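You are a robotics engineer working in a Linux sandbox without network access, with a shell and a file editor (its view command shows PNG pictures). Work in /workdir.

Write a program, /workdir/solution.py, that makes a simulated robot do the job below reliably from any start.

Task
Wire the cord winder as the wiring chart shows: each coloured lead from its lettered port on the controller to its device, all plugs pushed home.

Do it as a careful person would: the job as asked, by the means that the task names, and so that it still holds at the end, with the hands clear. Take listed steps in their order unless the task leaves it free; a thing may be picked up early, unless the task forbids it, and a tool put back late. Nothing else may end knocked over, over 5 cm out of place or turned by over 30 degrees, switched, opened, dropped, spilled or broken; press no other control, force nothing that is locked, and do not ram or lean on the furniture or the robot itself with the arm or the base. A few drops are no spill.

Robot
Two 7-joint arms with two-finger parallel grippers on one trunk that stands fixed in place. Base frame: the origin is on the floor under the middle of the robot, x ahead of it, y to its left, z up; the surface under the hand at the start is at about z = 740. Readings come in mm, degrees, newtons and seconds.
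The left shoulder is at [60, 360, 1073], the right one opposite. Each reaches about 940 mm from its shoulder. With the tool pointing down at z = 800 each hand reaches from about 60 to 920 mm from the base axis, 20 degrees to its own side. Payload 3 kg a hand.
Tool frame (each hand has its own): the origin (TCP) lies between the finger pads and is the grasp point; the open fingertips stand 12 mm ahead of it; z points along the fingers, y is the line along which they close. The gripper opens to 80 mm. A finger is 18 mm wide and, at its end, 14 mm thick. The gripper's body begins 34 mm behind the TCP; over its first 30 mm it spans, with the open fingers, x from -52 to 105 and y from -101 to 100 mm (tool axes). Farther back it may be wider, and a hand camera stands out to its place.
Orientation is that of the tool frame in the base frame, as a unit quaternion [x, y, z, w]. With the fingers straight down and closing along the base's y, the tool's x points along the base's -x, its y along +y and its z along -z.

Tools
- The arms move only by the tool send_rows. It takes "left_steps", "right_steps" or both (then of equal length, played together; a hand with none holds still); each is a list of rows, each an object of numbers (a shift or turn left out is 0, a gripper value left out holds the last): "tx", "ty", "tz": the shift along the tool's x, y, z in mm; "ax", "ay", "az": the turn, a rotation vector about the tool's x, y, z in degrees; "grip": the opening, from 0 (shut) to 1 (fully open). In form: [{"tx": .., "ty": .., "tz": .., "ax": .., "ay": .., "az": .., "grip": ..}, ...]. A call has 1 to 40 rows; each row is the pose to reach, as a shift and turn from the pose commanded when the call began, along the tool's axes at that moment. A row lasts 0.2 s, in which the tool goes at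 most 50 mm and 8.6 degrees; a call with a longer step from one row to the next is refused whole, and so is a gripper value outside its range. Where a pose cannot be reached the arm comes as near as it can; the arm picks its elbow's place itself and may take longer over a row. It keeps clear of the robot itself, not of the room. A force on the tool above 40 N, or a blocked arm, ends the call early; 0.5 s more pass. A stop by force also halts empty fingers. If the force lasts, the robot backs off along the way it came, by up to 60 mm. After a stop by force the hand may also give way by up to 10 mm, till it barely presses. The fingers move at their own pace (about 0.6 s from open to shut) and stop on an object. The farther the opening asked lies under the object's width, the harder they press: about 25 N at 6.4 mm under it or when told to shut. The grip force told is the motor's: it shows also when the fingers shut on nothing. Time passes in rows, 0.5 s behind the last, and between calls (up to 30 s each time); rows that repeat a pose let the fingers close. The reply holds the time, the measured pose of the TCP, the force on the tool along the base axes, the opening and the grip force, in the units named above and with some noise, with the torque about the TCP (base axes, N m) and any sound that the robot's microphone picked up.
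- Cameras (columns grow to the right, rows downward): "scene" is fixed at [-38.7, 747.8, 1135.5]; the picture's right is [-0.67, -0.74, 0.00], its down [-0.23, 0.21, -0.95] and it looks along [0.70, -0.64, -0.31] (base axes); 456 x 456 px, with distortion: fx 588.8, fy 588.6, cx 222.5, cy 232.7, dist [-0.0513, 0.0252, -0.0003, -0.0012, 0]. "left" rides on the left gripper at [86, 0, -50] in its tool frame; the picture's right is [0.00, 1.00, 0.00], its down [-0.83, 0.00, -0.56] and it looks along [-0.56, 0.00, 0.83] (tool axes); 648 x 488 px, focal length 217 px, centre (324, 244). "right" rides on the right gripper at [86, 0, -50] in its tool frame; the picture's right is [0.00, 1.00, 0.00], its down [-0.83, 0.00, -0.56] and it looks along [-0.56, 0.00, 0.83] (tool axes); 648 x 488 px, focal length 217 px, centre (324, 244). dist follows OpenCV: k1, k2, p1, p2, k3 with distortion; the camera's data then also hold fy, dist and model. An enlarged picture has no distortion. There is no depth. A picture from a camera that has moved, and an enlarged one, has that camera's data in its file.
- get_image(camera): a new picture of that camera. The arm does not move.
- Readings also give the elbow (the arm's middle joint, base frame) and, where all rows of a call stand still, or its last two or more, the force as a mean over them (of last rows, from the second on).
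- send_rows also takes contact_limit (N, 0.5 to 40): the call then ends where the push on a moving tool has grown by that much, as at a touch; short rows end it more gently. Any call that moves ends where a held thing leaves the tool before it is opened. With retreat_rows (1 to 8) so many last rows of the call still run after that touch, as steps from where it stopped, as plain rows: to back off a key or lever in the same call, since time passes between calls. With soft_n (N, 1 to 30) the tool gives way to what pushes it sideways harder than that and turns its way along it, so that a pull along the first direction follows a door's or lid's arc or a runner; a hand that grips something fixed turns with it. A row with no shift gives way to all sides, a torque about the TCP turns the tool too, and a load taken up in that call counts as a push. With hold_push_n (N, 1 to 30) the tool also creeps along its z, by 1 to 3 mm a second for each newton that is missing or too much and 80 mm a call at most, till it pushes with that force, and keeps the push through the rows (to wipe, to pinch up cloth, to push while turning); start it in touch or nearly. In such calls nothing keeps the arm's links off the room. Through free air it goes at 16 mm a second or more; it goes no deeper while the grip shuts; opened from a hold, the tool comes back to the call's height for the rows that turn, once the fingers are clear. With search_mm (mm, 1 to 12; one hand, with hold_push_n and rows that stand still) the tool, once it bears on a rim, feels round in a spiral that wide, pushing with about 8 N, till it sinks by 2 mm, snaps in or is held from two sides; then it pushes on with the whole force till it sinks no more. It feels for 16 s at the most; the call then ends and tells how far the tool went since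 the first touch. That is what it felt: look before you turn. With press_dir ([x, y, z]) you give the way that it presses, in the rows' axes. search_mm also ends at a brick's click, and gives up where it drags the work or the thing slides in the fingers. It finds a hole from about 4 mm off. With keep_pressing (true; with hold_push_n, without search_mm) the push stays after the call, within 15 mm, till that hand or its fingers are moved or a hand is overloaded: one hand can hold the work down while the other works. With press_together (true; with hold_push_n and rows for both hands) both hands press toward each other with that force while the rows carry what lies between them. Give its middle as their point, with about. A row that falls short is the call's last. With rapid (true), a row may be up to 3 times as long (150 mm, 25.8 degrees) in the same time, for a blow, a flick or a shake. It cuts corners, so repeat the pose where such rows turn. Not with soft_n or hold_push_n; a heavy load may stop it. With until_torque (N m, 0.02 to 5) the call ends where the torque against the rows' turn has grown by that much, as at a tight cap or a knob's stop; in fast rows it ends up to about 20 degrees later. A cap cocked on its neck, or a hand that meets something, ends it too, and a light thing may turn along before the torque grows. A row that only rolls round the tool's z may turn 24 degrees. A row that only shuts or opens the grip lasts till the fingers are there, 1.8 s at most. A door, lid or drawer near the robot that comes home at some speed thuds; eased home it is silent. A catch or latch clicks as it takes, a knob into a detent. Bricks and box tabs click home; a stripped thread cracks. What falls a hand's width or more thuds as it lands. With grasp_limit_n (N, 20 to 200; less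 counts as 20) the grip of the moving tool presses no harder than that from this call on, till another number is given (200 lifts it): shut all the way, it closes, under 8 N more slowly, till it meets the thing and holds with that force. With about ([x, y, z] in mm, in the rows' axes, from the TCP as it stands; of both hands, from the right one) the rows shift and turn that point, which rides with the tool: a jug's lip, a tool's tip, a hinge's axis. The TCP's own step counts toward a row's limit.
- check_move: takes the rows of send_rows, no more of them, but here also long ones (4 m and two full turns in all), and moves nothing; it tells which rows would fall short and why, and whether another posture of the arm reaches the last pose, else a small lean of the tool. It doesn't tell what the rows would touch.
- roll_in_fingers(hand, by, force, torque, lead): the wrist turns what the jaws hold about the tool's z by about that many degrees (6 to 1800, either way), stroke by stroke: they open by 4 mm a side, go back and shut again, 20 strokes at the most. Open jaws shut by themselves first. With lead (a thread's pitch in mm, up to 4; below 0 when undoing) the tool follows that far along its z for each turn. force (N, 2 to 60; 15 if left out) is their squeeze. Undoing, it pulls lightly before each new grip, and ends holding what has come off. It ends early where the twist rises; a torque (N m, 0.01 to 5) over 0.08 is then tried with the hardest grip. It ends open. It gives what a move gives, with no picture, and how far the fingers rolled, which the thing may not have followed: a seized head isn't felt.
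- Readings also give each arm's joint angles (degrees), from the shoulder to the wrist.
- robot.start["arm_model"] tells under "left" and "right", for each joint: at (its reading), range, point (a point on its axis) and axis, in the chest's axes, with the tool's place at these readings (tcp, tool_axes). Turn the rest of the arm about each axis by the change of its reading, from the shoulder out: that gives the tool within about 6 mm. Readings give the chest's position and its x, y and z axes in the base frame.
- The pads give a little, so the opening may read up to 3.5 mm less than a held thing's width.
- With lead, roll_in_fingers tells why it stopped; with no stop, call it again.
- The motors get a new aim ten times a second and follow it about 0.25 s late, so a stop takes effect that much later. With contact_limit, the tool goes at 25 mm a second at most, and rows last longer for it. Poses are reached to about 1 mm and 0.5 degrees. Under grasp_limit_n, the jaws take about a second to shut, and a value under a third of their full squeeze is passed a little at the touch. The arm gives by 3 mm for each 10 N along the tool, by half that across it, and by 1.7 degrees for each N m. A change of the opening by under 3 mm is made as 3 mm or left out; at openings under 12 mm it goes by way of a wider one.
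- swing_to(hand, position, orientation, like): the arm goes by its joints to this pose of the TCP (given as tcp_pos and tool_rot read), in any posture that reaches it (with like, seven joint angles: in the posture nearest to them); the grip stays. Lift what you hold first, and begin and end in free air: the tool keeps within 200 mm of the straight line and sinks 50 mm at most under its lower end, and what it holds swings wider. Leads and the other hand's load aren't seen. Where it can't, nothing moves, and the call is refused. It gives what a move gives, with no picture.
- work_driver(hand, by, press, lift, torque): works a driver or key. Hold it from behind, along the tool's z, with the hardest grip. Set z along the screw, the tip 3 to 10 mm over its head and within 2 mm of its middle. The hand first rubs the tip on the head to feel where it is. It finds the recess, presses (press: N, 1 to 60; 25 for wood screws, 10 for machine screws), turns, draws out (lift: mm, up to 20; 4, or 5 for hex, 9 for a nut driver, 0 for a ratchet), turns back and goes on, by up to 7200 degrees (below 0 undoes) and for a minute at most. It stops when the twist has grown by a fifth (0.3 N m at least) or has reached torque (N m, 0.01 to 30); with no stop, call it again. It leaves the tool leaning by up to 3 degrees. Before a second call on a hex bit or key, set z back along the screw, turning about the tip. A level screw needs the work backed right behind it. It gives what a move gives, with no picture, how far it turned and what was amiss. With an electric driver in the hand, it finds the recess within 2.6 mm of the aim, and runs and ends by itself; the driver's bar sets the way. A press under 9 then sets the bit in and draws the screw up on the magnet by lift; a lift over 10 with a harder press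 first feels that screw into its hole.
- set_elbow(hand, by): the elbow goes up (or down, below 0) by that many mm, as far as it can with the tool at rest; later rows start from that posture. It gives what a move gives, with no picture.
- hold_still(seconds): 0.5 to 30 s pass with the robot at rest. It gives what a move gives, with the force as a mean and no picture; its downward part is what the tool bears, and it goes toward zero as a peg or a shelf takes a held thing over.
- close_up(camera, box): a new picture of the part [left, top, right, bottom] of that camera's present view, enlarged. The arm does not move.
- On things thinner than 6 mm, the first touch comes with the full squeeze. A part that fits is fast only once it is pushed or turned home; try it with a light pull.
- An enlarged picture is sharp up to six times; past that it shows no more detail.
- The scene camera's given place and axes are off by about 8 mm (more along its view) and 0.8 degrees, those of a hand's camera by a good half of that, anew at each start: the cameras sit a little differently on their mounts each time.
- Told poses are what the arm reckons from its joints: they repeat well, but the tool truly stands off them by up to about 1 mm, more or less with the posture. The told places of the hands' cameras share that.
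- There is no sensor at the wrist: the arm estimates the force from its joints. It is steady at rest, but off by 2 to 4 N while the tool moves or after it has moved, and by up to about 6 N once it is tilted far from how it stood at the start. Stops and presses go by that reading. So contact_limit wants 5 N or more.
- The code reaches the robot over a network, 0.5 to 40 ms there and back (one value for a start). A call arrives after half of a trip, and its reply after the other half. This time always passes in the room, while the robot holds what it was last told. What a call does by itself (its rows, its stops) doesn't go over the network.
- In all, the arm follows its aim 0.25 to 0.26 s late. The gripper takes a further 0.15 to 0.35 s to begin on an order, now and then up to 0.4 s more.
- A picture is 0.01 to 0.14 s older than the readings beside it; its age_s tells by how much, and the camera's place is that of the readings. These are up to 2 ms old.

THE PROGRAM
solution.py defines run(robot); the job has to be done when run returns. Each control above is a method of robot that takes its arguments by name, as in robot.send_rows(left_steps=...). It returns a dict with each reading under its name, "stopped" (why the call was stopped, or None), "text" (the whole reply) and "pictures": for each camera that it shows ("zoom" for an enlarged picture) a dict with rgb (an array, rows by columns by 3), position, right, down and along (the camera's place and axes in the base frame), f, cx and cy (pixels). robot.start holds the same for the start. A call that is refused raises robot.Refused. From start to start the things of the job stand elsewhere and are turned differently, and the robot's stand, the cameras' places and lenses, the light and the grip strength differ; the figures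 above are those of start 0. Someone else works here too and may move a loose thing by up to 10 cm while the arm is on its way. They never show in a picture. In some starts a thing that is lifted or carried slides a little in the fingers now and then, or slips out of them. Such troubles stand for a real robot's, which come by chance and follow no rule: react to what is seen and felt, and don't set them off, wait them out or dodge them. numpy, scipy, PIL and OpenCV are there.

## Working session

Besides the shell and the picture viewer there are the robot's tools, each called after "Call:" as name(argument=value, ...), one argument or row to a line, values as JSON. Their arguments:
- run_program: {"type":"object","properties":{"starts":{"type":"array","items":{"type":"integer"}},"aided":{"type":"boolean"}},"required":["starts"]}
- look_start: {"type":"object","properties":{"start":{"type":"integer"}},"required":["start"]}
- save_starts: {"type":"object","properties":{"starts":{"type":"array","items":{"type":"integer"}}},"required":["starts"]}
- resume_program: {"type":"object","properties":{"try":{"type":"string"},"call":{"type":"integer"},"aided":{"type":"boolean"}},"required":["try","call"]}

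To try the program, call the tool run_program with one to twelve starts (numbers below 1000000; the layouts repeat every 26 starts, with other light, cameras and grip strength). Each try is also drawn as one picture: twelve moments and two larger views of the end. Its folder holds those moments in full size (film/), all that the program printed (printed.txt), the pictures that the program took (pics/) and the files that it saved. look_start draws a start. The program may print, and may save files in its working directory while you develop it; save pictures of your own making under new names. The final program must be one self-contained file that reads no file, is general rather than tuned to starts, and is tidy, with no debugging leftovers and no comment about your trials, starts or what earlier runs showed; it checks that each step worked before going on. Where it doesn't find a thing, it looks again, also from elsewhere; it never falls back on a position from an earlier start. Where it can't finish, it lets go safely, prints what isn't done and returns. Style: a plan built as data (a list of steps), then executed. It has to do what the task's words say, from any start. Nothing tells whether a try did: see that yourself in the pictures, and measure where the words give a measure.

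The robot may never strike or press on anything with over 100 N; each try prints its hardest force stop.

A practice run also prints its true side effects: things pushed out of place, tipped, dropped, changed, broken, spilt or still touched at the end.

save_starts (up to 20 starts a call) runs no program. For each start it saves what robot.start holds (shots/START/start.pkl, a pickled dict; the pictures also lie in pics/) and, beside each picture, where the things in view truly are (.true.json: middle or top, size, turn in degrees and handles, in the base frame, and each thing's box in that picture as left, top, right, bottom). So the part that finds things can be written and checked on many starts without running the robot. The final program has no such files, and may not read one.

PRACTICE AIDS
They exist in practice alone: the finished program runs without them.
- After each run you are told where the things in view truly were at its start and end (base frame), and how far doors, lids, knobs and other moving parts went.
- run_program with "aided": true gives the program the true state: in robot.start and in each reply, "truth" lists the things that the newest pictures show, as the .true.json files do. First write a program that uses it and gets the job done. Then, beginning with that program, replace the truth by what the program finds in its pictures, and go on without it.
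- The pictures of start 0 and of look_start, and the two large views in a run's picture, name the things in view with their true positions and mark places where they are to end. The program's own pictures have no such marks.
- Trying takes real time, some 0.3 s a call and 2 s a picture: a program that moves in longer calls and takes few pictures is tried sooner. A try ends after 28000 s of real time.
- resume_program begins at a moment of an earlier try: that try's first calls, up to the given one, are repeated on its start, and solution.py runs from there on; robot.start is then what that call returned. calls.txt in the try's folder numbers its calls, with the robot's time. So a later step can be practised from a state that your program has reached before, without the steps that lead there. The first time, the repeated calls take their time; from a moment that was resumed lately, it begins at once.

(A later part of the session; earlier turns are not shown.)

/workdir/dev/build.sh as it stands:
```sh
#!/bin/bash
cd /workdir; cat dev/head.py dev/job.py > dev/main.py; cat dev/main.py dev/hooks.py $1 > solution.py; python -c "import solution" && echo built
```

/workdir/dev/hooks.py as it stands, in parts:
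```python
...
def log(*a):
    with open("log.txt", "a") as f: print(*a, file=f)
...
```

```bash
cd /workdir; cat dev/job.py
```

```text
# ---------------------------------------------------------------- the job

class Job:
    """The steps of the plan, and what they know of the bench."""

    def __init__(self, robot):
        self.hands = [Hand(robot, "left"), Hand(robot, "right")]
        self.table = 740.0
        self.row_views = []
        self.machine = self.map = None
        self.filled, self.home = set(), set()
        self.cleared = Counter()

    # ----- looking

    def calibrate_cameras(self):
        for hand in self.hands:
            hand.move(np.array([470, hand.side * 280, self.table + 200, 0, 0]), opening=80)
            hand.camera_place = hand.camera_place + find_camera_shift(hand.look())

    def find_sockets(self):
        for x, height, tilt in ((540, 150, 25), (470, 200, 10), (570, 180, 15)):
            for hand in self.hands:
                for y in (60, 260):
                    hand.move(np.array([x, hand.side * y, self.table + height, 0, tilt]))
                    self.row_views.append(hand.look())
                hand.move(np.array([x - 40, hand.side * 400, self.table + height, 0, tilt / 2]))
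                self.row_views.append(hand.look())
            with suppress(Setback):
                self.locate_machine(doubt=10)
                self.table = self.machine.origin[2] - SOCKET_HEIGHT
                return
        raise Setback("the row of sockets is not in sight")

    def locate_machine(self, doubt):
        self.machine, swivels = find_machine(self.row_views, self.table, doubt)
        for hand in self.hands:
            hand.camera_swivel = swivels[hand.name]

    def feel_table(self):
        """Find the table's height by a light touch of each hand on a bare spot."""
        self.survey()
        heights = []
        for hand in self.hands:
            spots = self.machine.to_base(lattice(np.arange(self.map.edge + 25, -120, 5),
                                                 -310 + hand.side * np.arange(190, 400, 10), [0]))
            poses = [np.r_[spot[:2], self.table + fingertip_drop(GRASP_TILT), self.machine.yaw, GRASP_TILT]
                     for spot in spots[np.argsort(self.map.clutter(spots, self.machine.yaw, 44, 70))]]
            pose = next((pose for pose in poses if self.fits(pose, GRASP_OPENING, None)), None)
            if pose is None:
                continue
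            hand.move(self.hover(pose), shifted(pose, 40 * UP), opening=GRASP_OPENING)
            hand.move(shifted(pose, 8 * UP), stride=10)
            if hand.feel(shifted(pose, -7 * UP), stride=2, limit=6):
                heights.append(hand.pose()[2] - fingertip_drop(hand.pose()[4]))
            self.rise(hand)
        log("table", self.table, heights)
        if not heights:
            raise Setback("the table was not felt")
        self.table = np.mean([height for height in heights if height < min(heights) + 2])
        self.locate_machine(doubt=0.05)
        log(self.machine, [(h.camera_place, h.camera_swivel) for h in self.hands])

    def survey(self, lookouts=LOOKOUTS[0]):
        """Map the table with both hands' cameras."""
        goals = {hand: self.machine.pose(-112, y, self.table + 200, 0) for hand, y in zip(self.hands, lookouts)}
        for hand in sorted(self.hands, key=lambda hand: hand.side * (hand.pose() - goals[hand])[1]):
            if abs(hand.pose() - goals[hand]).max() > 3 or hand.read("width") < 75:
                self.rise(hand)
                hand.move(goals[hand], opening=80)
        self.map = TableMap([hand.look() for hand in self.hands], self.machine, self.table, self.obstacles(0))

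    def find_plug(self, socket):
        """Survey, from other lookouts too while an end of the socket's lead is missing; the plug for the socket."""
        for lookouts in LOOKOUTS + LOOKOUTS[:1]:
            self.survey(lookouts)
            if len(self.loose_ends(LEAD_OF[socket])) == len({socket, OTHER_END[socket]} - self.filled):
                break
        return self.plug_for(socket)

    def look_closer(self, hand, plug):
        """Find a plug again from the hand that hovers over it."""
        view = hand.look(plug.centre + lattice([-38, 38], [-38, 38], [0]))
        cells = plug.centre + lattice(np.arange(-30, 31), np.arange(-30, 31), [0]).reshape(61, 61, 3)
        maps = colour_maps(view.rgb)
        found = [seen for seen in plugs_in(view, maps, plug.lead, cells)
                 if np.linalg.norm(seen.centre - plug.centre) < 15 and abs(wrap(seen.yaw - plug.yaw)) < 25]
        if not found:
            raise Setback(f"the {plug.lead} plug is no longer where it was seen")
        seen = max(found, key=lambda seen: seen.likeness)
        beside = lattice(np.arange(-17, 6), np.r_[-30:-10, 11:31], [-6]) @ Machine(seen.centre, seen.yaw).axes.T
        seen.crowded = (view.sample(maps["table"], seen.centre + beside) < 0.5).mean() > 0.02
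        return seen

    # ----- planning

    def obstacles(self, tail=15):
        plugs = [((-2 * PLUG_HALF - SLEEVE_LENGTH - tail, SOCKET_Y[name] - 9, -9), (0, SOCKET_Y[name] + 9, 9))
                 for name in self.filled]
        return HOUSINGS + plugs

    def fits(self, pose, opening, plug):
        """Whether a hand can come down to this pose without touching the machine or any other plug."""
        outline = hand_outline(pose, opening)
        own = self.machine.to_own(outline)
        for low, high in self.obstacles():
            inside = (own > np.subtract(low, [3, 3, 100])) & (own < np.add(high, 3))
            if inside.all(1).any():
                return False
        return all(other.distance(outline).min() > 1.5 for other in self.loose_plugs() if other is not plug)

    def grasp_pose(self, plug):
        """Fingers on both sides of the body, camera behind it, above any cables: the grip for plugging in."""
        place = plug.centre - GRASP_SETBACK * heading(plug.yaw)
        clearance = 4.2 if plug.crowded else 1.5
        return np.r_[place[:2], self.table + fingertip_drop(GRASP_TILT) + clearance, wrap(plug.yaw, 30), GRASP_TILT]

    def pinch_pose(self, plug, turn, tilt):
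        """Fingers on the body's two ends, over the pin and the sleeve: the grip for shifting a plug."""
        yaw = wrap(plug.yaw + turn, 30)
        return np.r_[plug.centre - 16.0 * tool_axes(yaw, tilt)[:, 2], yaw, tilt]

    def hover(self, pose):
        return at_height(pose, self.table + TRAVEL_HEIGHT)

    def seat_pose(self, socket):
        return self.machine.pose(-PLUG_HALF - GRASP_SETBACK, SOCKET_Y[socket], self.machine.origin[2] + 10, GRASP_TILT)

    def hands_for(self, socket, plug):
        middle = (self.machine.socket(socket)[1] + plug.centre[1]) / 2
        return sorted(self.hands, key=lambda hand: -hand.side * middle)

    def loose_ends(self, lead):
        """The likeliest plugs of a lead on the map, as many as it has empty sockets."""
        anchor = self.anchor(lead)
        seen = [plug for plug in self.map.plugs if plug.lead == lead
                and (anchor is None or np.linalg.norm(plug.centre - anchor) < CABLE_SPAN + 100)]
        return seen[:2 - sum(LEAD_OF[name] == lead for name in self.filled)]

    def loose_plugs(self):
        return [plug for lead in PIN_LENGTH for plug in self.loose_ends(lead)]

    def plug_for(self, socket):
        """The loose plug of the socket's lead that lies on the socket's side."""
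        plugs = self.loose_ends(LEAD_OF[socket])
        if not plugs:
            raise Setback(f"no loose {LEAD_OF[socket]} plug is in sight")
        return max(plugs, key=lambda plug: plug.centre[1] * (SOCKET_Y[socket] - SOCKET_Y[OTHER_END[socket]]))

    def socket_for(self, plug):
        sockets = [name for name in SOCKET_Y if LEAD_OF[name] == plug.lead and name not in self.filled]
        return min((name for name in sockets if self.plug_for(name) is plug),
                   key=lambda name: np.linalg.norm(self.machine.socket(name) - plug.centre))

    def anchor(self, lead):
        """Where the lead is held fast, if one of its ends is plugged in."""
        ends = [name for name in self.filled if LEAD_OF[name] == lead]
        return self.machine.socket(ends[0]) - 40 * self.machine.inward if ends else None

    def slack(self, pose, lead):
        """The pose, moved along the row as far as needed to keep the lead from pulling."""
        anchor = self.anchor(lead)
        if anchor is None:
            return pose
        offset = pose[:3] - anchor
        room = np.sqrt(max(CABLE_SPAN ** 2 - offset[0] ** 2 - offset[2] ** 2, 0))
        return shifted(pose, [0, np.clip(offset[1], -room, room) - offset[1], 0])

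    def carry_route(self, grasp, socket):
        lifted = at_height(grasp, self.table + CARRY_HEIGHT)
        clear = shifted(lifted, -max(self.machine.to_own(grasp[:3])[0] + TURNING_ROOM, 0) * self.machine.inward)
        return [shifted(grasp, 20 * UP), *(self.slack(pose, LEAD_OF[socket]) for pose in (lifted, clear)),
                self.machine.pose(-TURNING_ROOM, SOCKET_Y[socket], lifted[2], GRASP_TILT)]

    def grasping_hand(self, socket, place, plug):
        """A hand that can take the plug at this place and bring it to the socket, or None."""
        grasp = self.grasp_pose(place)
        if self.fits(grasp, GRASP_OPENING, plug):
            for hand in self.hands_for(socket, place):
                if hand.reaches(self.hover(grasp), grasp, *self.carry_route(grasp, socket), self.seat_pose(socket)):
                    return hand
        return None

    def pinches(self, plug):
        """The ways (turn, tilt) in which a plug can be taken by its ends, the best first."""
        ways = [(turn, tilt) for tilt in (15, 25, 33, 5) for turn in (90, -90, 78, -78, 102, -102, 68, -68, 112, -112)
                if self.fits(self.pinch_pose(plug, turn, tilt), PINCH_OPENING, plug)]
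        return sorted(ways, key=lambda way: 3 * abs(abs(way[0]) - 90) + abs(self.pinch_pose(plug, *way)[3]) / 4)

    def in_the_way(self, socket, own):
        """The other loose plugs that would lie under the plug or the cable in this socket."""
        def near(plug):
            x, y, _ = self.machine.to_own(plug.centre)
            return abs(y - SOCKET_Y[socket]) < np.interp(x, [-200, -110, -60], [30, 55, 75])

        return [plug for plug in self.loose_plugs() if plug is not own and near(plug)]

    def raised_cables(self, *but):
        """The map layer of the leads that hang from a socket, and so may stand off the table."""
        leads = {LEAD_OF[name] for name in self.filled} - set(but)
        return sum((self.map.leads[lead] for lead in leads), np.zeros_like(self.map.taken))

    def hampered(self, plug):
        """Whether a raised cable runs where the fingers would grasp a plug, but not where they would pinch it."""
        layer = self.raised_cables(plug.lead)
        beside = self.map.share(layer, plug.centre, plug.yaw, span(40) - 8, span(48))
        at_ends = self.map.share(layer, plug.centre, plug.yaw, span(64), span(14))
        log("   cables beside %.3f at ends %.3f" % (beside, at_ends))
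        return beside > 0.01 and at_ends < beside

    def free_places(self, plug, yaws):
        """Places to lay a plug so that it can be grasped, the barest and nearest first."""
        own = self.machine.to_own(plug.centre)
        spots = self.machine.to_base(lattice(np.arange(self.map.edge + 40, -115, 6),
                                             own[1] + np.arange(-140, 141, 10), [own[2]]))
        anchor = self.anchor(plug.lead)
        if anchor is not None:
            spots = spots[np.linalg.norm(spots - anchor, axis=1) < CABLE_SPAN + 20]
        moves = spots - plug.centre
        effort = 0.5 * np.linalg.norm(moves, axis=1) + 0.5 * abs(moves @ heading(plug.yaw))
        under_cables = sum(120 * ramp(abs(self.machine.to_own(spots)[:, 1] - SOCKET_Y[name]), 80, 30)
                           for name in self.filled)
        costs = np.concatenate([
            700 * self.map.clutter(spots, yaw, 60, 24) + 400 * self.map.clutter(spots, yaw, 44, 64) + effort
            + 2000 * self.map.share(self.raised_cables(plug.lead), spots, yaw, span(64), span(72))
            + under_cables + 0.5 * abs(wrap(yaw - plug.yaw)) + 2 * max(abs(wrap(yaw - self.machine.yaw)) - 85, 0)
            for yaw in yaws])
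        for index in np.argsort(costs):
            centre, yaw = spots[index % len(spots)], yaws[index // len(spots)]
            settled = [Plug(plug.lead, centre + self.machine.axes @ [10, y, 0], yaw + turn)
                       for y, turn in lattice([-10, 10], [-12, 12])]
            if all(self.fits(self.grasp_pose(place), GRASP_OPENING + 8, plug) for place in settled):
                yield Plug(plug.lead, centre, yaw)

    # ----- moving

    def rise(self, hand):
        """Up to travel height, by feel, since a cable may have caught on a finger."""
        for sideways in (25, -50, 75, -100):
            if hand.pose()[2] > self.table + TRAVEL_HEIGHT - 5 or not hand.feel(self.hover(hand.pose()), stride=5, limit=10):
                return
            log("caught", hand.pose(), hand.read("ft_force"))
            hand.feel(shifted(hand.pose(), [0, sideways, 0]), stride=5, limit=10)
        raise Setback(f"the {hand.name} hand is caught")

    def make_room(self, hand, *poses):
        """Take the other hand out of the way of these poses."""
        other = self.hands[self.hands[0] is hand]
        need = max(other.side * (pose[1] - other.pose()[1]) for pose in poses) + 380
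        if need > 0:
            other.move(shifted(other.pose(), [-need / 3, other.side * need, 0]))

    def come_down(self, hand, plug, pose_for, opening):
        """Hover over a plug, look again, and lower the open fingers around it."""
        pose = pose_for(plug)
        hand.move(self.hover(pose), shifted(pose, 90 * UP), opening=opening)
        hand.move(shifted(pose, 55 * UP), stride=15)
        seen = self.look_closer(hand, plug)
        pose = pose_for(seen)
        if not self.fits(pose, opening - 2, plug):
            raise Setback(f"there is no room for the fingers at the {plug.lead} plug")
        hand.move(shifted(pose, 45 * UP), shifted(pose, 20 * UP), stride=10)
        touched = hand.feel(pose)
        log("down", hand.name, plug.lead, "seen", seen.centre, round(seen.yaw), round(seen.likeness, 2), round(seen.sense, 1), "crowded", seen.crowded, "touched", touched, hand.pose() - pose)
        if hand.pose()[2] > pose[2] + 7:
            raise Setback(f"something lies in the way of the fingers at the {plug.lead} plug")
        return seen

    def shift(self, plug):
        """Lift a plug by its ends and lay it where a hand can grasp it."""
        socket = self.socket_for(plug)
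        choices = ((hand, way, self.pinch_pose(plug, *way)) for way in self.pinches(plug)[:6]
                   for hand in sorted(self.hands, key=lambda hand: -hand.side * plug.centre[1]))
        hand, way, pinch = next((choice for choice in choices
                                 if choice[0].reaches(self.hover(choice[2]), choice[2])), [None] * 3)
        if hand is None:
            raise Setback(f"the {plug.lead} plug cannot be reached where it lies")
        toward_machine = np.sign(wrap(self.machine.yaw - plug.yaw))
        for place in islice(self.free_places(plug, plug.yaw + toward_machine * np.array([0, 15, 35, 60, 90])), 40):
            goal = self.pinch_pose(place, *way)
            if self.fits(goal, PINCH_OPENING, plug) and self.grasping_hand(socket, place, plug):
                break
        else:
            raise Setback(f"there is no free place for the {plug.lead} plug")
        log("shift", plug.lead, plug.centre, round(plug.yaw), "to", place.centre, round(place.yaw), way)
        self.make_room(hand, pinch, goal)
        self.come_down(hand, plug, lambda seen: self.pinch_pose(seen, *way), PINCH_OPENING)
        try:
            width = hand.grip(0, limit=20)
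            log("pinch width", width)
            if not 26 < width < 34:
                raise Setback(f"the {plug.lead} plug is not between the fingers")
            lifted = shifted(hand.pose(), 50 * UP - 8 * self.machine.inward)
            hand.carry(shifted(hand.pose(), 15 * UP - 4 * self.machine.inward), self.slack(lifted, plug.lead),
                       shifted(goal, 50 * UP), shifted(goal, 12 * UP))
            hand.feel(shifted(goal, UP))
        finally:
            hand.grip(PINCH_OPENING)

    def grasp(self, hand, plug):
        self.come_down(hand, plug, self.grasp_pose, GRASP_OPENING)
        width = hand.grip(0)
        log("grasp width", width, hand.read("grip_force"))
        if not 12 < width < 15.8:
            raise Setback(f"the {plug.lead} plug is not alone between the fingers")
        position, axes = hand.frame()
        rear = position + (GRASP_SETBACK - PLUG_HALF) * heading(hand.pose()[3])
        return (np.r_[rear[:2], self.table + PLUG_RADIUS] - position) @ axes

    def aim(self, hand, socket, rear):
        """From just under the socket, see how the plug sits in the fingers: the pose that has it pushed home."""
        inward, hole = self.machine.inward, self.machine.socket(socket)
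        length = 2 * PLUG_HALF + PIN_LENGTH[LEAD_OF[socket]]
        place = hole - (length + 18) * inward - 14 * UP - tool_axes(self.machine.yaw, GRASP_TILT) @ rear
        pose = np.r_[place, self.machine.yaw, GRASP_TILT]
        hand.carry(at_height(pose, max(hand.pose()[2], pose[2])), pose)
        hand.move(pose)
        position, axes = hand.frame()
        view = hand.look(np.vstack([position + axes @ rear + lattice([0], [-12, 12], [-14, 12]), hole + 12 * UP]))
        yaw, tilt = hand.pose()[3:]
        seen, pitch, clarity, ev = fit_held_plug(view, LEAD_OF[socket], yaw, position + axes @ rear)
        size = int(7 * view.focal / np.linalg.norm(hole - view.position))
        spots = view.onto_plane(dark_spots(view, size), hole, inward)
        log("aim", socket, "rear", seen - position - axes @ rear, "pitch", pitch, "clarity %.2f %.2f" % (clarity, ev), "holes", [s - hole for s in spots if np.linalg.norm(s - hole) < 8])
        debug_view(view, seen, yaw, pitch, spots, socket)
        hole = next((spot for spot in spots if np.linalg.norm(spot - hole) < 3), hole)
        if clarity < 0.45 or abs(pitch) > 11 or abs((seen - position - axes @ rear)[2] + 1) > 5.5:
            return None
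        tilt, rear = tilt - pitch, (seen - position) @ axes
        return np.r_[hole - 2 * PLUG_HALF * inward - tool_axes(self.machine.yaw, tilt) @ rear, self.machine.yaw, tilt]

    def lead_in(self, hand, socket, rear):
        """Bring the held plug's pin into the socket: the pose that has it pushed home, and the force before any touch."""
        inward, pin = self.machine.inward, PIN_LENGTH[LEAD_OF[socket]]
        for sideways in (35, -35, 0):
            home = self.aim(hand, socket, rear)
            if home is not None:
                hand.move(shifted(home, -(pin + 12) * inward), shifted(home, -(pin + 4) * inward), stride=6)
                rest = hand.read("ft_force")
                hand.feel(shifted(home, (4.5 - pin) * inward), stride=2, limit=9)
                depth = (hand.pose() - home)[:3] @ inward + pin
                log("enter depth %.1f" % depth, hand.pose() - home, hand.read("ft_force") - rest, (hand.readings["stopped"] or "")[30:70])
                if depth > 1:
                    return home, rest
            back = at_height(shifted(hand.pose(), self.machine.axes @ [-45, sideways, 0]), self.table + CARRY_HEIGHT)
            hand.carry(shifted(hand.pose(), -20 * inward), back)
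        raise Setback(f"the {LEAD_OF[socket]} plug sits badly in the fingers")

    def drive(self, hand, home, rest, most, sways):
        """Push toward the machine with up to `most` N till the plug snaps in (True); the hand ends unloaded.

        The arm gives sideways under load, which would cock the plug, so each step steers back onto the line.
        At the full load the line is swayed by each of `sways` in turn.
        """
        inward, sways = self.machine.inward, list(sways)

        def load():
            return (rest - hand.read("ft_force")) @ inward

        def step(advance, sway=(0, 0)):
            _, *across = (home - hand.pose())[:3] @ self.machine.axes
            return hand.push(self.machine.axes @ np.r_[advance, np.clip(np.add(across, sway), -1.5, 1.5)])

        snapped = False
        for _ in range(45):
            loaded = load() > most - 3
            if snapped or loaded and not sways or (hand.pose() - home)[:3] @ inward > 4:
                break
            snapped = step(min(GIVE * (most - load()), 1.6 if load() > 5 else 2.5), sways.pop(0) if loaded else (0, 0))
            log("   drive %.1f" % load(), (hand.pose() - home)[:3], hand.read("ft_force") - rest, snapped, (hand.readings["stopped"] or "")[30:70])
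        for _ in range(5):
            if load() > 5:
                snapped |= step(-min(GIVE * load(), 4))
        return snapped

    def press_home(self, hand, socket):
        """Push on the rear face of a plug that sticks in its socket, with the fingertips astride its sleeve."""
        inward = self.machine.inward
        rear = self.machine.socket(socket) - 2 * PLUG_HALF * inward - 1.5 * UP
        home = np.r_[rear - tool_axes(self.machine.yaw, GRASP_TILT) @ [-8.6, 0, 11], self.machine.yaw, GRASP_TILT]
        start = shifted(home, -(PIN_LENGTH[LEAD_OF[socket]] + 2) * inward)
        hand.move(at_height(start, max(hand.pose()[2], start[2])), stride=20, opening=GRASP_OPENING)
        try:
            hand.feel(start, stride=5)
            hand.grip(9)
            snapped = self.drive(hand, home, hand.read("ft_force"), 35, [(0, 1), (1, 1), (-1, 1), (0, 2), (0, -1)] * 2)
            gap = (home - hand.pose())[:3] @ inward
            log("press", snapped, "gap %.1f" % gap)
            hand.push(-3 * inward)
        finally:
            self.let_go(hand)
        if gap < -2.5:
            self.filled.discard(socket)
            raise Setback(f"there is no plug in {socket}")
        if not snapped and gap > 1.5:
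            raise Setback(f"the plug in {socket} is not home")

    def let_go(self, hand):
        hand.grip(GRASP_OPENING)
        pose = hand.pose()
        hand.feel(shifted(pose, -30 * tool_axes(*pose[3:])[:, 2]), stride=5, limit=10)

    def put_down(self, hand, plug):
        """After a setback: lay a plug that is still held on a free place, else where it is, and open the fingers."""
        if 12 < hand.read("width") < 15.8:
            pose = hand.pose()
            back = np.clip(self.machine.to_own(pose[:3])[0] + TURNING_ROOM, 0, 45)
            below = Plug(plug.lead, np.r_[pose[:2], plug.centre[2]], pose[3])
            goal = self.grasp_pose(next(self.free_places(below, [pose[3]]), below))
            with suppress(Setback):
                hand.carry(shifted(pose, -back * self.machine.inward), at_height(goal, pose[2]))
            hand.feel(at_height(hand.pose(), goal[2] + 1), stride=4)
        self.let_go(hand)

    def plug_in(self, hand, socket, plug):
        """Grasp a plug, lead it into its socket and push as hard as the grip allows."""
        self.make_room(hand, self.grasp_pose(plug), self.seat_pose(socket))
        try:
            rear = self.grasp(hand, plug)
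        except Setback:
            hand.grip(GRASP_OPENING)
            raise
        try:
            hand.carry(*self.carry_route(hand.pose(), socket))
            snapped = self.drive(hand, *self.lead_in(hand, socket, rear), 24, [(0, 0.5)] * 2)
        except Setback:
            self.put_down(hand, plug)
            raise
        self.filled.add(socket)
        if snapped:
            self.let_go(hand)
        else:
            hand.grip(GRASP_OPENING)
            self.press_home(hand, socket)

    def fetch(self, socket, waiting):
        """Clear the way, get the socket's plug where it can be grasped, and plug it in."""
        shifts = 0
        while shifts < 4:
            plug = self.find_plug(socket)
            hand = self.grasping_hand(socket, plug, plug)
            others = [other for other in self.in_the_way(socket, plug) if self.cleared[socket, other.lead] < 2]
            log("==", socket, plug.lead, plug.centre, round(plug.yaw), round(plug.likeness, 2), round(plug.sense, 1), hand and hand.name, "of", len(self.map.plugs), "t", max(h.readings["time"] for h in self.hands), [o.lead for o in others])
            debug_map(self.map, socket)
            if others:
                self.cleared[socket, others[0].lead] += 1
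                if self.socket_for(others[0]) in waiting + (socket,):
                    self.shift(others[0])
                else:
                    self.connect(self.socket_for(others[0]), waiting + (socket,))
            elif hand is None or shifts < 2 and self.hampered(plug) and self.pinches(plug):
                shifts += 1
                self.shift(plug)
            else:
                return self.plug_in(hand, socket, plug)
        raise Setback(f"the {LEAD_OF[socket]} plug does not stay where it can be grasped")

    def press_again(self, socket):
        self.survey()
        seat = self.seat_pose(socket)
        hands = [hand for hand in self.hands if hand.reaches(self.hover(seat), seat)]
        if not hands:
            raise Setback(f"{socket} is out of reach")
        hand = max(hands, key=lambda hand: hand.side * seat[1])
        self.make_room(hand, seat)
        hand.move(self.hover(shifted(seat, -40 * self.machine.inward)), opening=GRASP_OPENING)
        self.press_home(hand, socket)

    def connect(self, socket, waiting=()):
        """Have the right plug pushed home in this socket; the sockets in `waiting` wait for this one."""
        if socket not in self.filled:
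            self.fetch(socket, waiting)
        elif socket not in self.home:
            self.press_again(socket)
        self.home.add(socket)

    def inspect(self):
        """Look at each plug once more, and see to those that stand off their housing."""
        self.survey()
        debug_map(self.map, "end")
        for socket in sorted(self.home, key=SOCKET_Y.get):
            place = self.machine.socket(socket)
            hand = min(self.hands, key=lambda hand: abs(hand.pose()[1] - place[1]))
            view = hand.look(place + lattice([-70, 10], [-30, 30], [-10, 10]))
            gap = seated_gap(view, LEAD_OF[socket], place, self.machine.inward)
            if gap is None or gap > 2:
                self.home.discard(socket)
        for socket in sorted(set(SOCKET_Y) - self.home):
            self.connect(socket)

    def withdraw(self):
        """Open both hands and take them up, clear of everything."""
        for hand in self.hands:
            with suppress(Setback):
                hand.grip(max(hand.read("width"), GRASP_OPENING))
                self.rise(hand)


SET_UP = [("calibrate_cameras",), ("find_sockets",), ("feel_table",)]
WIRING = [("connect", socket) for socket in ("A", "C", "B", "D", "sensor", "lamp", "counter", "motor")]
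PLAN = SET_UP + WIRING + [("inspect",)]


def run(robot):
    job = Job(robot)
    for step in PLAN:
        for _ in range(4):
            try:
                getattr(job, step[0])(*step[1:])
                break
            except Setback as setback:
                print(*step, "-", str(setback)[:90]); log("SETBACK", *step, setback)
        else:
            if step in SET_UP:
                break
    job.withdraw()
    missing = sorted(set(SOCKET_Y) - job.home)
    print("Not done: no plug is home in " + ", ".join(missing) if missing else "All eight plugs are home.")
```

```bash
cd /workdir; dev/build.sh
```

```text
built
```

Call:
run_program(
  starts=[0,1,2,3],
  aided=true,
)

```text
start 0: the program ran to its end; ended at 640 s after 374 calls; force stops 0; side effects: none; picture: runs/018_start0/film.png
truly, at the start (base frame, mm): red lead middle [635.0, 146.0, 743.0]; red plug middle [626.0, 424.0, 747.0], turned 2.0 degrees; red plug middle [673.0, -124.0, 748.0], turned -144.0 degrees; blue lead middle [548.0, 95.0, 743.0]; blue plug middle [550.0, 382.0, 747.0], turned 1.0 degrees; blue plug middle [544.0, -194.0, 747.0], turned 1.0 degrees; yellow lead middle [618.0, 48.0, 744.0]; yellow plug middle [586.0, 323.0, 747.0], turned -174.0 degrees; yellow plug middle [654.0, -227.0, 747.0], turned 9.0 degrees; white lead middle [491.0, 153.0, 743.0]; white plug middle [492.0, 441.0, 747.0], turned 1.0 degrees; white plug middle [489.0, -135.0, 747.0], turned 175.0 degrees
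truly, at the end (base frame, mm): red lead middle [591.0, -24.0, 767.0]; red plug middle [671.0, 67.0, 780.0], turned -86.0 degrees; red plug middle [672.0, -230.0, 780.0], turned 90.0 degrees; blue lead middle [570.0, 53.0, 763.0]; blue plug middle [681.0, 113.0, 780.0], turned -93.0 degrees; blue plug middle [680.0, -95.0, 780.0], turned 90.0 degrees; yellow lead middle [594.0, 200.0, 759.0]; yellow plug middle [672.0, 390.0, 780.0], turned 91.0 degrees; yellow plug middle [672.0, 159.0, 779.0], turned 102.0 degrees; white lead middle [538.0, 136.0, 756.0]; white plug middle [681.0, 270.0, 780.0], turned -88.0 degrees; white plug middle [681.0, 21.0, 780.0], turned -90.0 degrees; wiring chart middle [889.0, 154.0, 873.0], turned -94.0 degrees; red bobbin middle [577.0, -529.0, 766.0], turned -90.0 degrees; red bobbin middle [657.0, -529.0, 766.0], turned -90.0 degrees; white bobbin middle [657.0, -597.0, 766.0], turned -90.0 degrees
connect D - the white plug sits badly in the fingers
All eight plugs are home.

start 1: the program ran to its end; ended at 592 s after 351 calls; force stops 0; side effects: none; picture: runs/018_start1/film.png
truly, at the start (base frame, mm): red lead middle [735.0, -126.0, 744.0]; red plug middle [769.0, 147.0, 747.0], turned -176.0 degrees; red plug middle [697.0, -401.0, 747.0], turned -7.0 degrees; blue lead middle [750.0, 7.0, 743.0]; blue plug middle [751.0, 293.0, 747.0], turned 0.0 degrees; blue plug middle [746.0, -279.0, 747.0], turned 2.0 degrees; yellow lead middle [695.0, -42.0, 743.0]; yellow plug middle [709.0, 236.0, 747.0], turned 3.0 degrees; yellow plug middle [681.0, -319.0, 747.0], turned -1.0 degrees; white lead middle [613.0, -68.0, 743.0]; white plug middle [631.0, 219.0, 747.0], turned -3.0 degrees; white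 plug middle [594.0, -356.0, 747.0], turned 171.0 degrees
truly, at the end (base frame, mm): red lead middle [675.0, -183.0, 764.0]; red plug middle [771.0, -83.0, 780.0], turned 91.0 degrees; red plug middle [771.0, -380.0, 780.0], turned -90.0 degrees; blue lead middle [684.0, -81.0, 763.0]; blue plug middle [781.0, -37.0, 780.0], turned -91.0 degrees; blue plug middle [781.0, -245.0, 780.0], turned 89.0 degrees; yellow lead middle [684.0, 61.0, 760.0]; yellow plug middle [771.0, 240.0, 780.0], turned 91.0 degrees; yellow plug middle [772.0, 9.0, 780.0], turned 94.0 degrees; white lead middle [653.0, -41.0, 758.0]; white plug middle [781.0, 120.0, 780.0], turned -90.0 degrees; white plug middle [782.0, -129.0, 780.0], turned -94.0 degrees; red bobbin middle [677.0, -679.0, 766.0], turned -90.0 degrees; red bobbin middle [757.0, -679.0, 766.0], turned -90.0 degrees; wiring chart middle [1018.0, -126.0, 873.0], turned -99.0 degrees
All eight plugs are home.

start 2: the program ran to its end; ended at 602 s after 367 calls; force stops 0; side effects: none; picture: runs/018_start2/film.png
truly, at the start (base frame, mm): red lead middle [630.0, -143.0, 743.0]; red plug middle [623.0, 134.0, 747.0], turned -6.0 degrees; red plug middle [644.0, -420.0, 747.0], turned -178.0 degrees; blue lead middle [549.0, -129.0, 743.0]; blue plug middle [558.0, 159.0, 747.0], turned 0.0 degrees; blue plug middle [539.0, -417.0, 747.0], turned 0.0 degrees; yellow lead middle [644.0, 76.0, 744.0]; yellow plug middle [685.0, 351.0, 747.0], turned 171.0 degrees; yellow plug middle [599.0, -198.0, 747.0], turned -10.0 degrees; white lead middle [501.0, 60.0, 743.0]; white plug middle [491.0, 348.0, 747.0], turned 3.0 degrees; white plug middle [510.0, -228.0, 747.0], turned 177.0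 degrees; wiring chart middle [892.0, -28.0, 873.0], turned -90.0 degrees
truly, at the end (base frame, mm): red lead middle [555.0, -201.0, 758.0]; red plug middle [671.0, -83.0, 780.0], turned -85.0 degrees; red plug middle [670.0, -380.0, 780.0], turned -91.0 degrees; blue lead middle [559.0, -145.0, 757.0]; blue plug middle [681.0, -37.0, 780.0], turned -97.0 degrees; blue plug middle [682.0, -245.0, 780.0], turned 90.0 degrees; yellow lead middle [557.0, 88.0, 756.0]; yellow plug middle [671.0, 240.0, 780.0], turned -90.0 degrees; yellow plug middle [671.0, 8.0, 779.0], turned 102.0 degrees; white lead middle [537.0, -5.0, 757.0]; white plug middle [682.0, 120.0, 780.0], turned -89.0 degrees; white plug middle [682.0, -129.0, 780.0], turned -100.0 degrees; red bobbin middle [577.0, -679.0, 766.0], turned -90.0 degrees; red bobbin middle [657.0, -679.0, 766.0], turned -90.0 degrees; wiring chart middle [892.0, -28.0, 873.0], turned -90.0 degrees; gold bobbin middle [577.0, -747.0, 766.0], turned -90.0 degrees
All eight plugs are home.

start 3: the program ran to its end; ended at 499 s after 304 calls; force stops 0; side effects: none; picture: runs/018_start3/film.png
truly, at the start (base frame, mm): red lead middle [620.0, -177.0, 743.0]; red plug middle [641.0, 100.0, 747.0], turned -4.0 degrees; red plug middle [599.0, -454.0, 747.0], turned 175.0 degrees; blue lead middle [529.0, -118.0, 744.0]; blue plug middle [522.0, 167.0, 747.0], turned -1.0 degrees; blue plug middle [536.0, -404.0, 747.0], turned -179.0 degrees; yellow lead middle [579.0, -58.0, 743.0]; yellow plug middle [572.0, 220.0, 747.0], turned 10.0 degrees; yellow plug middle [588.0, -336.0, 747.0], turned 3.0 degrees; white lead middle [518.0, 41.0, 744.0]; white plug middle [552.0, 325.0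, 747.0], turned -6.0 degrees; white plug middle [493.0, -241.0, 747.0], turned -169.0 degrees; wiring chart middle [921.0, -32.0, 873.0], turned -81.0 degrees
truly, at the end (base frame, mm): red lead middle [572.0, -191.0, 761.0]; red plug middle [671.0, -83.0, 780.0], turned -95.0 degrees; red plug middle [671.0, -380.0, 780.0], turned -90.0 degrees; blue lead middle [563.0, -112.0, 757.0]; blue plug middle [681.0, -37.0, 780.0], turned -91.0 degrees; blue plug middle [681.0, -245.0, 780.0], turned 90.0 degrees; yellow lead middle [590.0, 53.0, 760.0]; yellow plug middle [671.0, 240.0, 780.0], turned -91.0 degrees; yellow plug middle [671.0, 9.0, 780.0], turned 94.0 degrees; white lead middle [544.0, 8.0, 756.0]; white plug middle [680.0, 120.0, 780.0], turned -90.0 degrees; white plug middle [681.0, -129.0, 780.0], turned -121.0 degrees; red bobbin middle [577.0, -679.0, 766.0], turned -90.0 degrees; red bobbin middle [657.0, -679.0, 766.0], turned -90.0 degrees; wiring chart middle [921.0, -32.0, 873.0], turned -81.0 degrees; gold bobbin middle [577.0, -747.0, 766.0], turned -90.0 degrees
All eight plugs are home.
```

```bash
cd /workdir; cat > dev/brief.sh <<'EOF'
#!/bin/bash
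# brief log view
for d in "$@"; do echo "### $d"; grep -E "^==|SETBACK|^shift|^press|caught|carry stopped|^aim|^gap" $d/log.txt | cut -c1-150; done
EOF
chmod +x dev/brief.sh; dev/brief.sh runs/018_start0 runs/018_start2
```

```text
### runs/018_start0
== A yellow [ 655.5 -226.8  747.6] -81 0.98 1.7 None of 8 t 54.1 []
shift yellow [ 655.5 -226.8  747.6] -81 to [ 572.4 -246.8  747.6] -81 (90, 25)
== A yellow [ 575.  -247.2  747.6] -82 0.98 1.7 right of 8 t 83.4 []
aim A rear [-0.4  0.2 -1. ] pitch 0.75 clarity 0.86 0.37 holes [array([ 0. , -0. , -0.6])]
== C red [627.6 417.7 747.6] 91 0.98 1.7 None of 7 t 145.5 []
shift red [627.6 417.7 747.6] 91 to [566.8 447.6 747.6] 91 (-90, 15)
== C red [567.9 449.1 747.6] 94 0.97 1.6 left of 7 t 172.8 []
aim C rear [-1.4  0.3 -0.6] pitch 0.25 clarity 0.91 0.68 holes [array([ 0. , -0.2, -0.6])]
== B blue [551.3 373.1 747.6] 90 0.96 1.6 left of 6 t 231.2 []
aim B rear [-1.9  0.1 -0.3] pitch -0.5 clarity 0.89 0.52 holes [array([-0. ,  0. , -0.3])]
== D white [ 491.3 -125.2  747.6] -91 0.92 0.9 right of 5 t 290.4 []
aim D rear [-3.   0.1  0.4] pitch 13.25 clarity 0.70 0.15 holes [array([ 0. , -0.1, -0.5])]
aim D rear [-1.  -0.1  0.6] pitch 12.5 clarity 0.75 0.15 holes [array([-0. ,  0.4,  0.1])]
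aim D rear [-2.7  0.   0.4] pitch 13.25 clarity 0.78 0.16 holes [array([ 0. , -0.4, -0.4])]
SETBACK connect D the white plug sits badly in the fingers
== D white [514.5 -34.9 747.6] -6 0.95 0.6 right of 5 t 361.9 []
aim D rear [-2.8  0.1 -1.2] pitch 1.25 clarity 0.71 0.62 holes [array([ 0. , -0.4, -0.6])]
== sensor white [492.4 426.4 747.6] 96 0.91 0.9 left of 4 t 410.4 ['yellow']
== lamp yellow [560.2 282.  747.6] 109 0.95 1.4 left of 5 t 410.4 []
aim lamp rear [-1.4  0.2 -0.2] pitch -0.25 clarity 0.90 0.67 holes [array([-0. ,  0.2, -0.6])]
== sensor white [493.3 426.4 747.6] 97 0.91 1.0 left of 6 t 456.9 []
aim sensor rear [-2.1  0.3 -0.6] pitch 0.25 clarity 0.87 0.73 holes [array([ 0. , -0.2, -0.4])]
== counter blue [ 558.6 -176.9  747.6] -92 0.98 1.5 right of 4 t 509.5 []
aim counter rear [-0.6  0.1 -1. ] pitch 0.5 clarity 0.88 0.30 holes [array([ 0. , -0.2, -0.4])]
== motor red [618.5  -8.6 747.6] -75 0.91 1.4 None of 5 t 558.7 []
shift red [618.5  -8.6 747.6] -75 to [500.2 -38.7 747.6] -75 (90, 15)
== motor red [490.2 -43.1 747.6] -119 0.92 1.3 right of 3 t 590.4 []
aim motor rear [-0.1  0.  -2.3] pitch 4.25 clarity 0.88 0.68 holes [array([ 0. , -0.4, -0.4])]
gap red -1.5 1.52
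gap blue 0.5 1.51
gap white -0.5 1.5
gap red 0.0 1.5
gap blue -0.5 1.54
gap yellow 0.5 1.33
gap white 0.5 1.46
gap yellow 0.0 1.35
### runs/018_start2
== A yellow [ 599.5 -196.9  747.4] -101 0.89 1.2 None of 8 t 55.1 []
shift yellow [ 599.5 -196.9  747.4] -101 to [ 565.9 -236.9  747.4] -86 (90, 15)
== A yellow [ 566.1 -237.2  747.4] -87 0.94 1.5 right of 8 t 81.7 []
aim A rear [-0.9  0.2 -1. ] pitch 0.0 clarity 0.90 0.51 holes [array([-0. , -0.2, -0.6])]
== C red [624.8 133.7 747.4] 83 0.97 1.6 None of 9 t 136.0 []
shift red [624.8 133.7 747.4] 83 to [536.9 113.7 747.4] 83 (-90, 15)
== C red [538.  113.7 747.4] 85 0.96 1.4 left of 7 t 164.1 []
shift red [538.  113.7 747.4] 85 to [543.  213.7 747.4] 85 (-90, 15)
== C red [543.  213.3 747.4] 84 0.99 1.7 left of 7 t 192.4 []
aim C rear [-1.  -0.1 -0.6] pitch 0.5 clarity 0.90 0.51 holes [array([ 0. ,  0. , -0.6])]
== B blue [559.  148.  747.4] 89 0.97 1.5 left of 6 t 246.5 []
aim B rear [-2.1 -0.1 -0.5] pitch 0.25 clarity 0.80 0.35 holes [array([-0. , -0. , -0.5])]
== D white [ 511.  -218.   747.4] -88 0.87 0.9 right of 5 t 299.6 []
aim D rear [-2.4  0.2 -0.1] pitch -0.25 clarity 0.86 0.64 holes [array([ 0. ,  0.6, -0.1])]
== sensor white [491.7 331.  747.4] 91 0.87 1.0 left of 4 t 351.6 []
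aim sensor rear [-2.4 -0.1 -0.5] pitch 0.0 clarity 0.86 0.66 holes [array([ 0. ,  0. , -0.2])]
== lamp yellow [664.6 304.5 747.4] 31 0.89 1.5 None of 3 t 405.9 []
shift yellow [664.6 304.5 747.4] 31 to [567.  364.5 747.4] 31 (-90, 15)
== lamp yellow [567.5 368.5 747.4] 50 0.9 1.7 left of 3 t 437.1 []
aim lamp rear [-0.5 -0.1 -0.9] pitch 0.5 clarity 0.90 0.61 holes [array([-0. , -0.1, -0.5])]
== counter blue [ 543.8 -403.7  747.4] -94 0.99 1.7 right of 3 t 478.6 []
aim counter rear [-1.3  0.  -0.5] pitch 0.25 clarity 0.87 0.36 holes [array([ 0. ,  0.1, -0.6])]
== motor red [ 625.4 -341.9  747.4] -46 0.98 1.7 None of 2 t 529.5 []
shift red [ 625.4 -341.9  747.4] -46 to [ 566.8 -391.9  747.4] -46 (90, 33)
== motor red [ 569.9 -391.1  747.4] -46 0.98 1.7 right of 2 t 558.9 []
aim motor rear [-0.9  0.1 -0.3] pitch -0.25 clarity 0.90 0.51 holes [array([-0. , -0.4, -0.7])]
gap red 2.0 1.49
gap blue 0.5 1.53
gap white 0.0 1.66
gap red 1.5 1.58
gap blue 0.5 1.56
gap yellow 1.5 1.55
gap white -0.5 1.63
gap yellow 1.0 1.55
```

View /workdir/runs/018_start0/film.png

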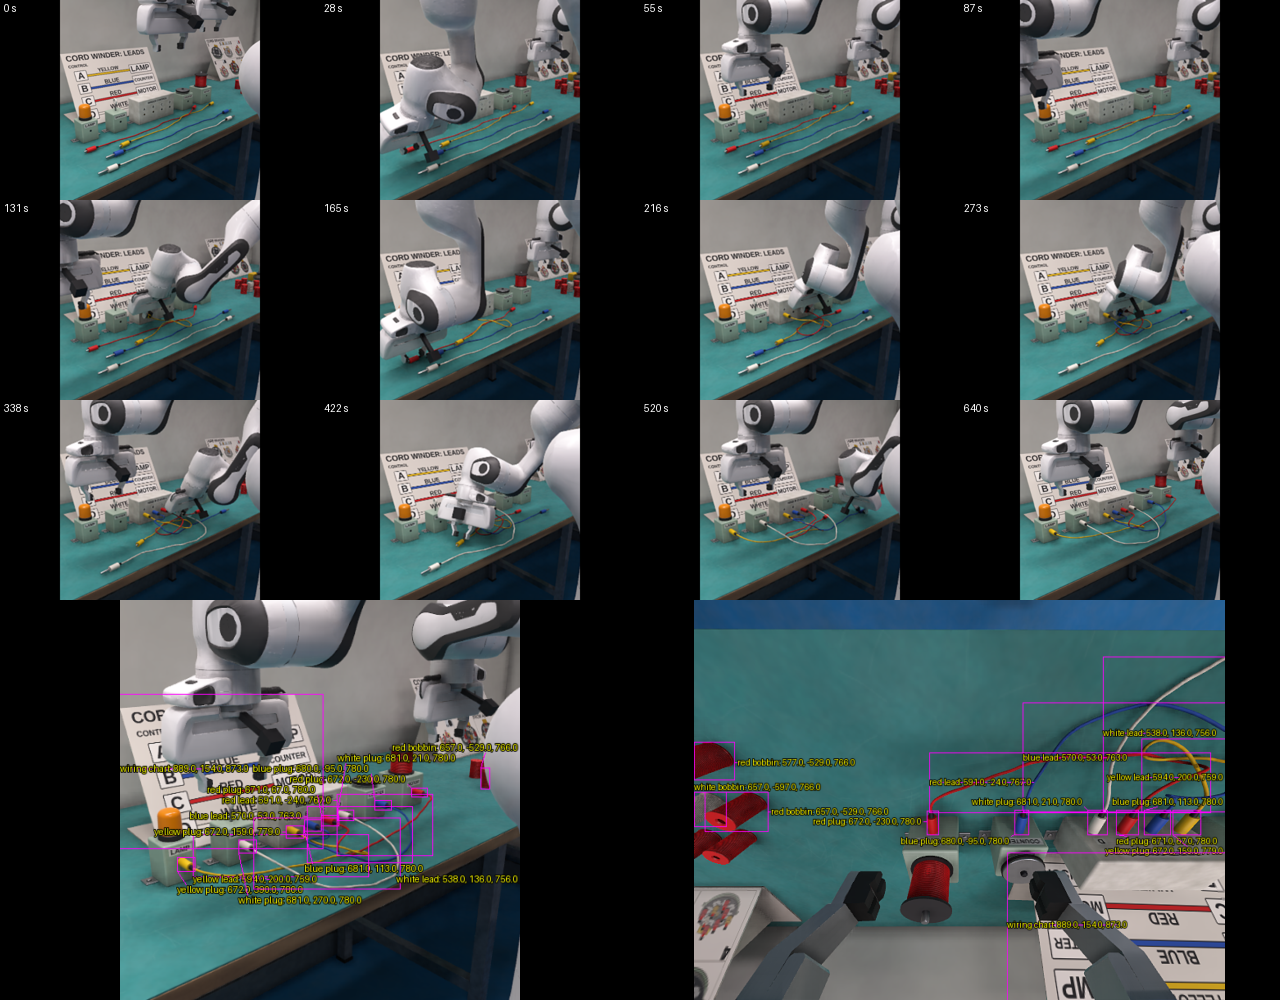

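```bash
cd /workdir; grep -E "^aim|drive|^enter|^press" runs/018_start2/log.txt | cut -c1-110 | tail -62
```

```text
enter depth 4.4 [-25.6  -0.5  -0.3  -0.2   0.1] [ 0.6  0.  -0.4] 
   drive 0.2 [-22.8  -0.1  -0. ] [-0.2 -1.  -0.2] False 
   drive 1.8 [-21.2   0.1  -0.1] [-1.8 -2.   0.9] False 
   drive 4.8 [-20.1  -0.1   0.1] [-4.8 -3.5  0.1] False 
   drive 3.1 [-16.6   0.2  -0.1] [-3.1 -3.3  0.3] False 
   drive 4.8 [-14.5  -0.   -0.1] [-4.8 -2.9  1.5] False 
   drive 8.4 [-13.6   0.1   0.1] [-8.4 -3.   1.2] False 
   drive 11.5 [-12.7   0.1  -0.4] [-11.5  -3.4   1.7] False 
   drive 11.5 [-10.9   0.2  -0.4] [-11.5  -3.9   1.8] False 
   drive 11.3 [-9.9 -0.1 -0.2] [-11.3  -2.7   0.9] False 
   drive 11.5 [-8.1 -0.1 -0.3] [-11.5  -3.7   1. ] False 
   drive 10.6 [-6.3  0.1 -0.4] [-10.6  -3.4   1.1] False 
   drive 10.8 [-4.9 -0.2 -0.1] [-10.8  -2.7   0.1] False 
   drive 10.6 [-3.8 -0.  -0.2] [-10.6  -2.3  -0.4] False 
   drive 10.3 [-2.   0.2 -0.2] [-10.3  -3.5  -2. ] True 
aim sensor rear [-2.4 -0.1 -0.5] pitch 0.0 clarity 0.86 0.66 holes [array([ 0. ,  0. , -0.2])]
enter depth 4.2 [-25.8  -0.   -0.4  -0.1  -0. ] [-0.3 -0.6 -0.6] 
   drive 0.2 [-23.1  -0.2  -0.2] [-0.2  0.1 -0.5] False 
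   drive 4.0 [-21.6  -0.2  -0.4] [-4.   1.1  0.2] False 
   drive 5.4 [-20.5  -0.2  -0.1] [-5.4  0.4 -1.4] False 
   drive 5.4 [-18.7  -0.1  -0.1] [-5.4  0.5 -1.5] False 
   drive 5.3 [-16.8  -0.2  -0.2] [-5.3  0.4 -1.7] False 
   drive 5.1 [-15.5   0.2  -0.2] [-5.1 -0.9 -2.4] False 
   drive 7.2 [-14.3  -0.1  -0.1] [-7.2  0.4 -1.9] False 
   drive 9.6 [-13.8  -0.1  -0.1] [-9.6  1.2 -1.3] False 
   drive 12.6 [-13.4  -0.   -0.1] [-12.6   0.2  -0.8] False 
   drive 14.5 [-12.3  -0.1   0. ] [-14.5   0.2  -0.5] False 
   drive 13.1 [-9.9 -0.1  0.1] [-13.1   0.    0.2] False 
   drive 14.1 [-9.  -0.1 -0.1] [-14.1  -0.4   0. ] False 
   drive 14.4 [-7.5  0.3  0. ] [-14.4  -0.9  -0.2] False 
   drive 14.1 [-6.2 -0.1  0. ] [-14.1  -0.3  -1. ] False 
   drive 14.7 [-4. -0.  0.] [-14.7   0.7  -0.6] False 
   drive 14.5 [-2.5 -0.   0.1] [-14.5   0.9  -0.1] True 
aim lamp rear [-0.5 -0.1 -0.9] pitch 0.5 clarity 0.90 0.61 holes [array([-0. , -0.1, -0.5])]
enter depth 2.7 [-7.3 -0.2 -0.1  0.1 -0.2] [-5.3  0.8  1.2] 
   drive 7.4 [-6.5 -0.3  0.1] [-7.4  0.5  1.5] False 
   drive 9.3 [-6.  -0.3  0.1] [-9.3  0.5  2. ] False 
   drive 10.4 [-4.4 -0.1  0.2] [-10.4   0.1   2. ] False 
   drive 9.9 [-2.1 -0.3  0.3] [-9.9  0.   1.9] True 
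aim counter rear [-1.3  0.  -0.5] pitch 0.25 clarity 0.87 0.36 holes [array([ 0. ,  0.1, -0.6])]
enter depth 4.4 [-25.6  -0.2   0.3  -0.2   0.1] [-0.3 -0.5  0. ] 
   drive 1.0 [-22.7   0.2  -0.2] [-1.  -2.2  2.1] False 
   drive 3.1 [-20.5   0.3  -0.1] [-3.1 -2.4  0.7] False 
   drive 5.9 [-19.3   0.1  -0.1] [-5.9 -2.7  1.3] False 
   drive 4.4 [-17.6   0.1  -0.2] [-4.4 -2.4  1.4] False 
   drive 4.1 [-14.7   0.2  -0.1] [-4.1 -1.8  1.8] False 
   drive 6.3 [-13.2   0.3  -0.2] [-6.3 -2.1  2.4] False 
   drive 8.1 [-12.9   0.2  -0.1] [-8.1 -0.9  1.5] False 
   drive 12.8 [-12.1  -0.2  -0.2] [-12.8  -0.3   2.8] False 
   drive 13.9 [-11.2  -0.1  -0.2] [-13.9  -1.5   2.6] False 
   drive 12.9 [-8.9 -0.1 -0.4] [-12.9  -2.3   2.2] False 
   drive 12.6 [-7.8  0.1 -0.3] [-12.6  -1.7   2. ] False 
   drive 12.1 [-6.  -0.1 -0.2] [-12.1  -0.7   0.2] False 
   drive 11.8 [-4.7  0.  -0.1] [-11.8  -1.4  -0.3] False 
   drive 12.0 [-3.   0.1 -0.1] [-12.   -2.   -0.1] False 
   drive 12.7 [-1.4 -0.2  0. ] [-12.7  -1.9   0.8] True 
aim motor rear [-0.9  0.1 -0.3] pitch -0.25 clarity 0.90 0.51 holes [array([-0. , -0.4, -0.7])]
enter depth 2.8 [-7.2  0.6 -0.2  0.1  0.2] [-7.9  0.1  0.3] 
   drive 9.7 [-6.6  0.5  0.2] [-9.7  1.8  1.7] False 
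   drive 12.3 [-6.2  0.4  0.2] [-12.3   2.8   2.1] False 
   drive 15.1 [-5.2  0.3  0.3] [-15.1   3.8   3. ] False 
   drive 13.3 [-3.   0.3 -0. ] [-13.3   4.8   2.4] True 
```

```bash
cd /workdir; ls runs/018_start2 | head -50; grep -i -m3 snap runs/018_start2/calls.txt | cut -c1-400; tail -5 runs/018_start2/calls.txt | cut -c1-300
```

```text
aim03_A.jpg
aim03_A.pkl
aim07_C.jpg
aim07_C.pkl
aim09_B.jpg
aim09_B.pkl
aim11_D.jpg
aim11_D.pkl
aim13_sensor.jpg
aim13_sensor.pkl
aim16_lamp.jpg
aim16_lamp.pkl
aim18_counter.jpg
aim18_counter.pkl
aim21_motor.jpg
aim21_motor.pkl
calls.txt
film
film.png
log.txt
map01_A.jpg
map02_A.jpg
map04_C.jpg
map05_C.jpg
map06_C.jpg
map08_B.jpg
map10_D.jpg
map12_sensor.jpg
map14_lamp.jpg
map15_lamp.jpg
map17_counter.jpg
map19_motor.jpg
map20_motor.jpg
map22_end.jpg
pics
printed.txt
solution.py
363 600.2 s close_up
364 600.2 s close_up
365 600.4 s close_up
366 601.1 s send_rows
367 601.9 s send_rows
```

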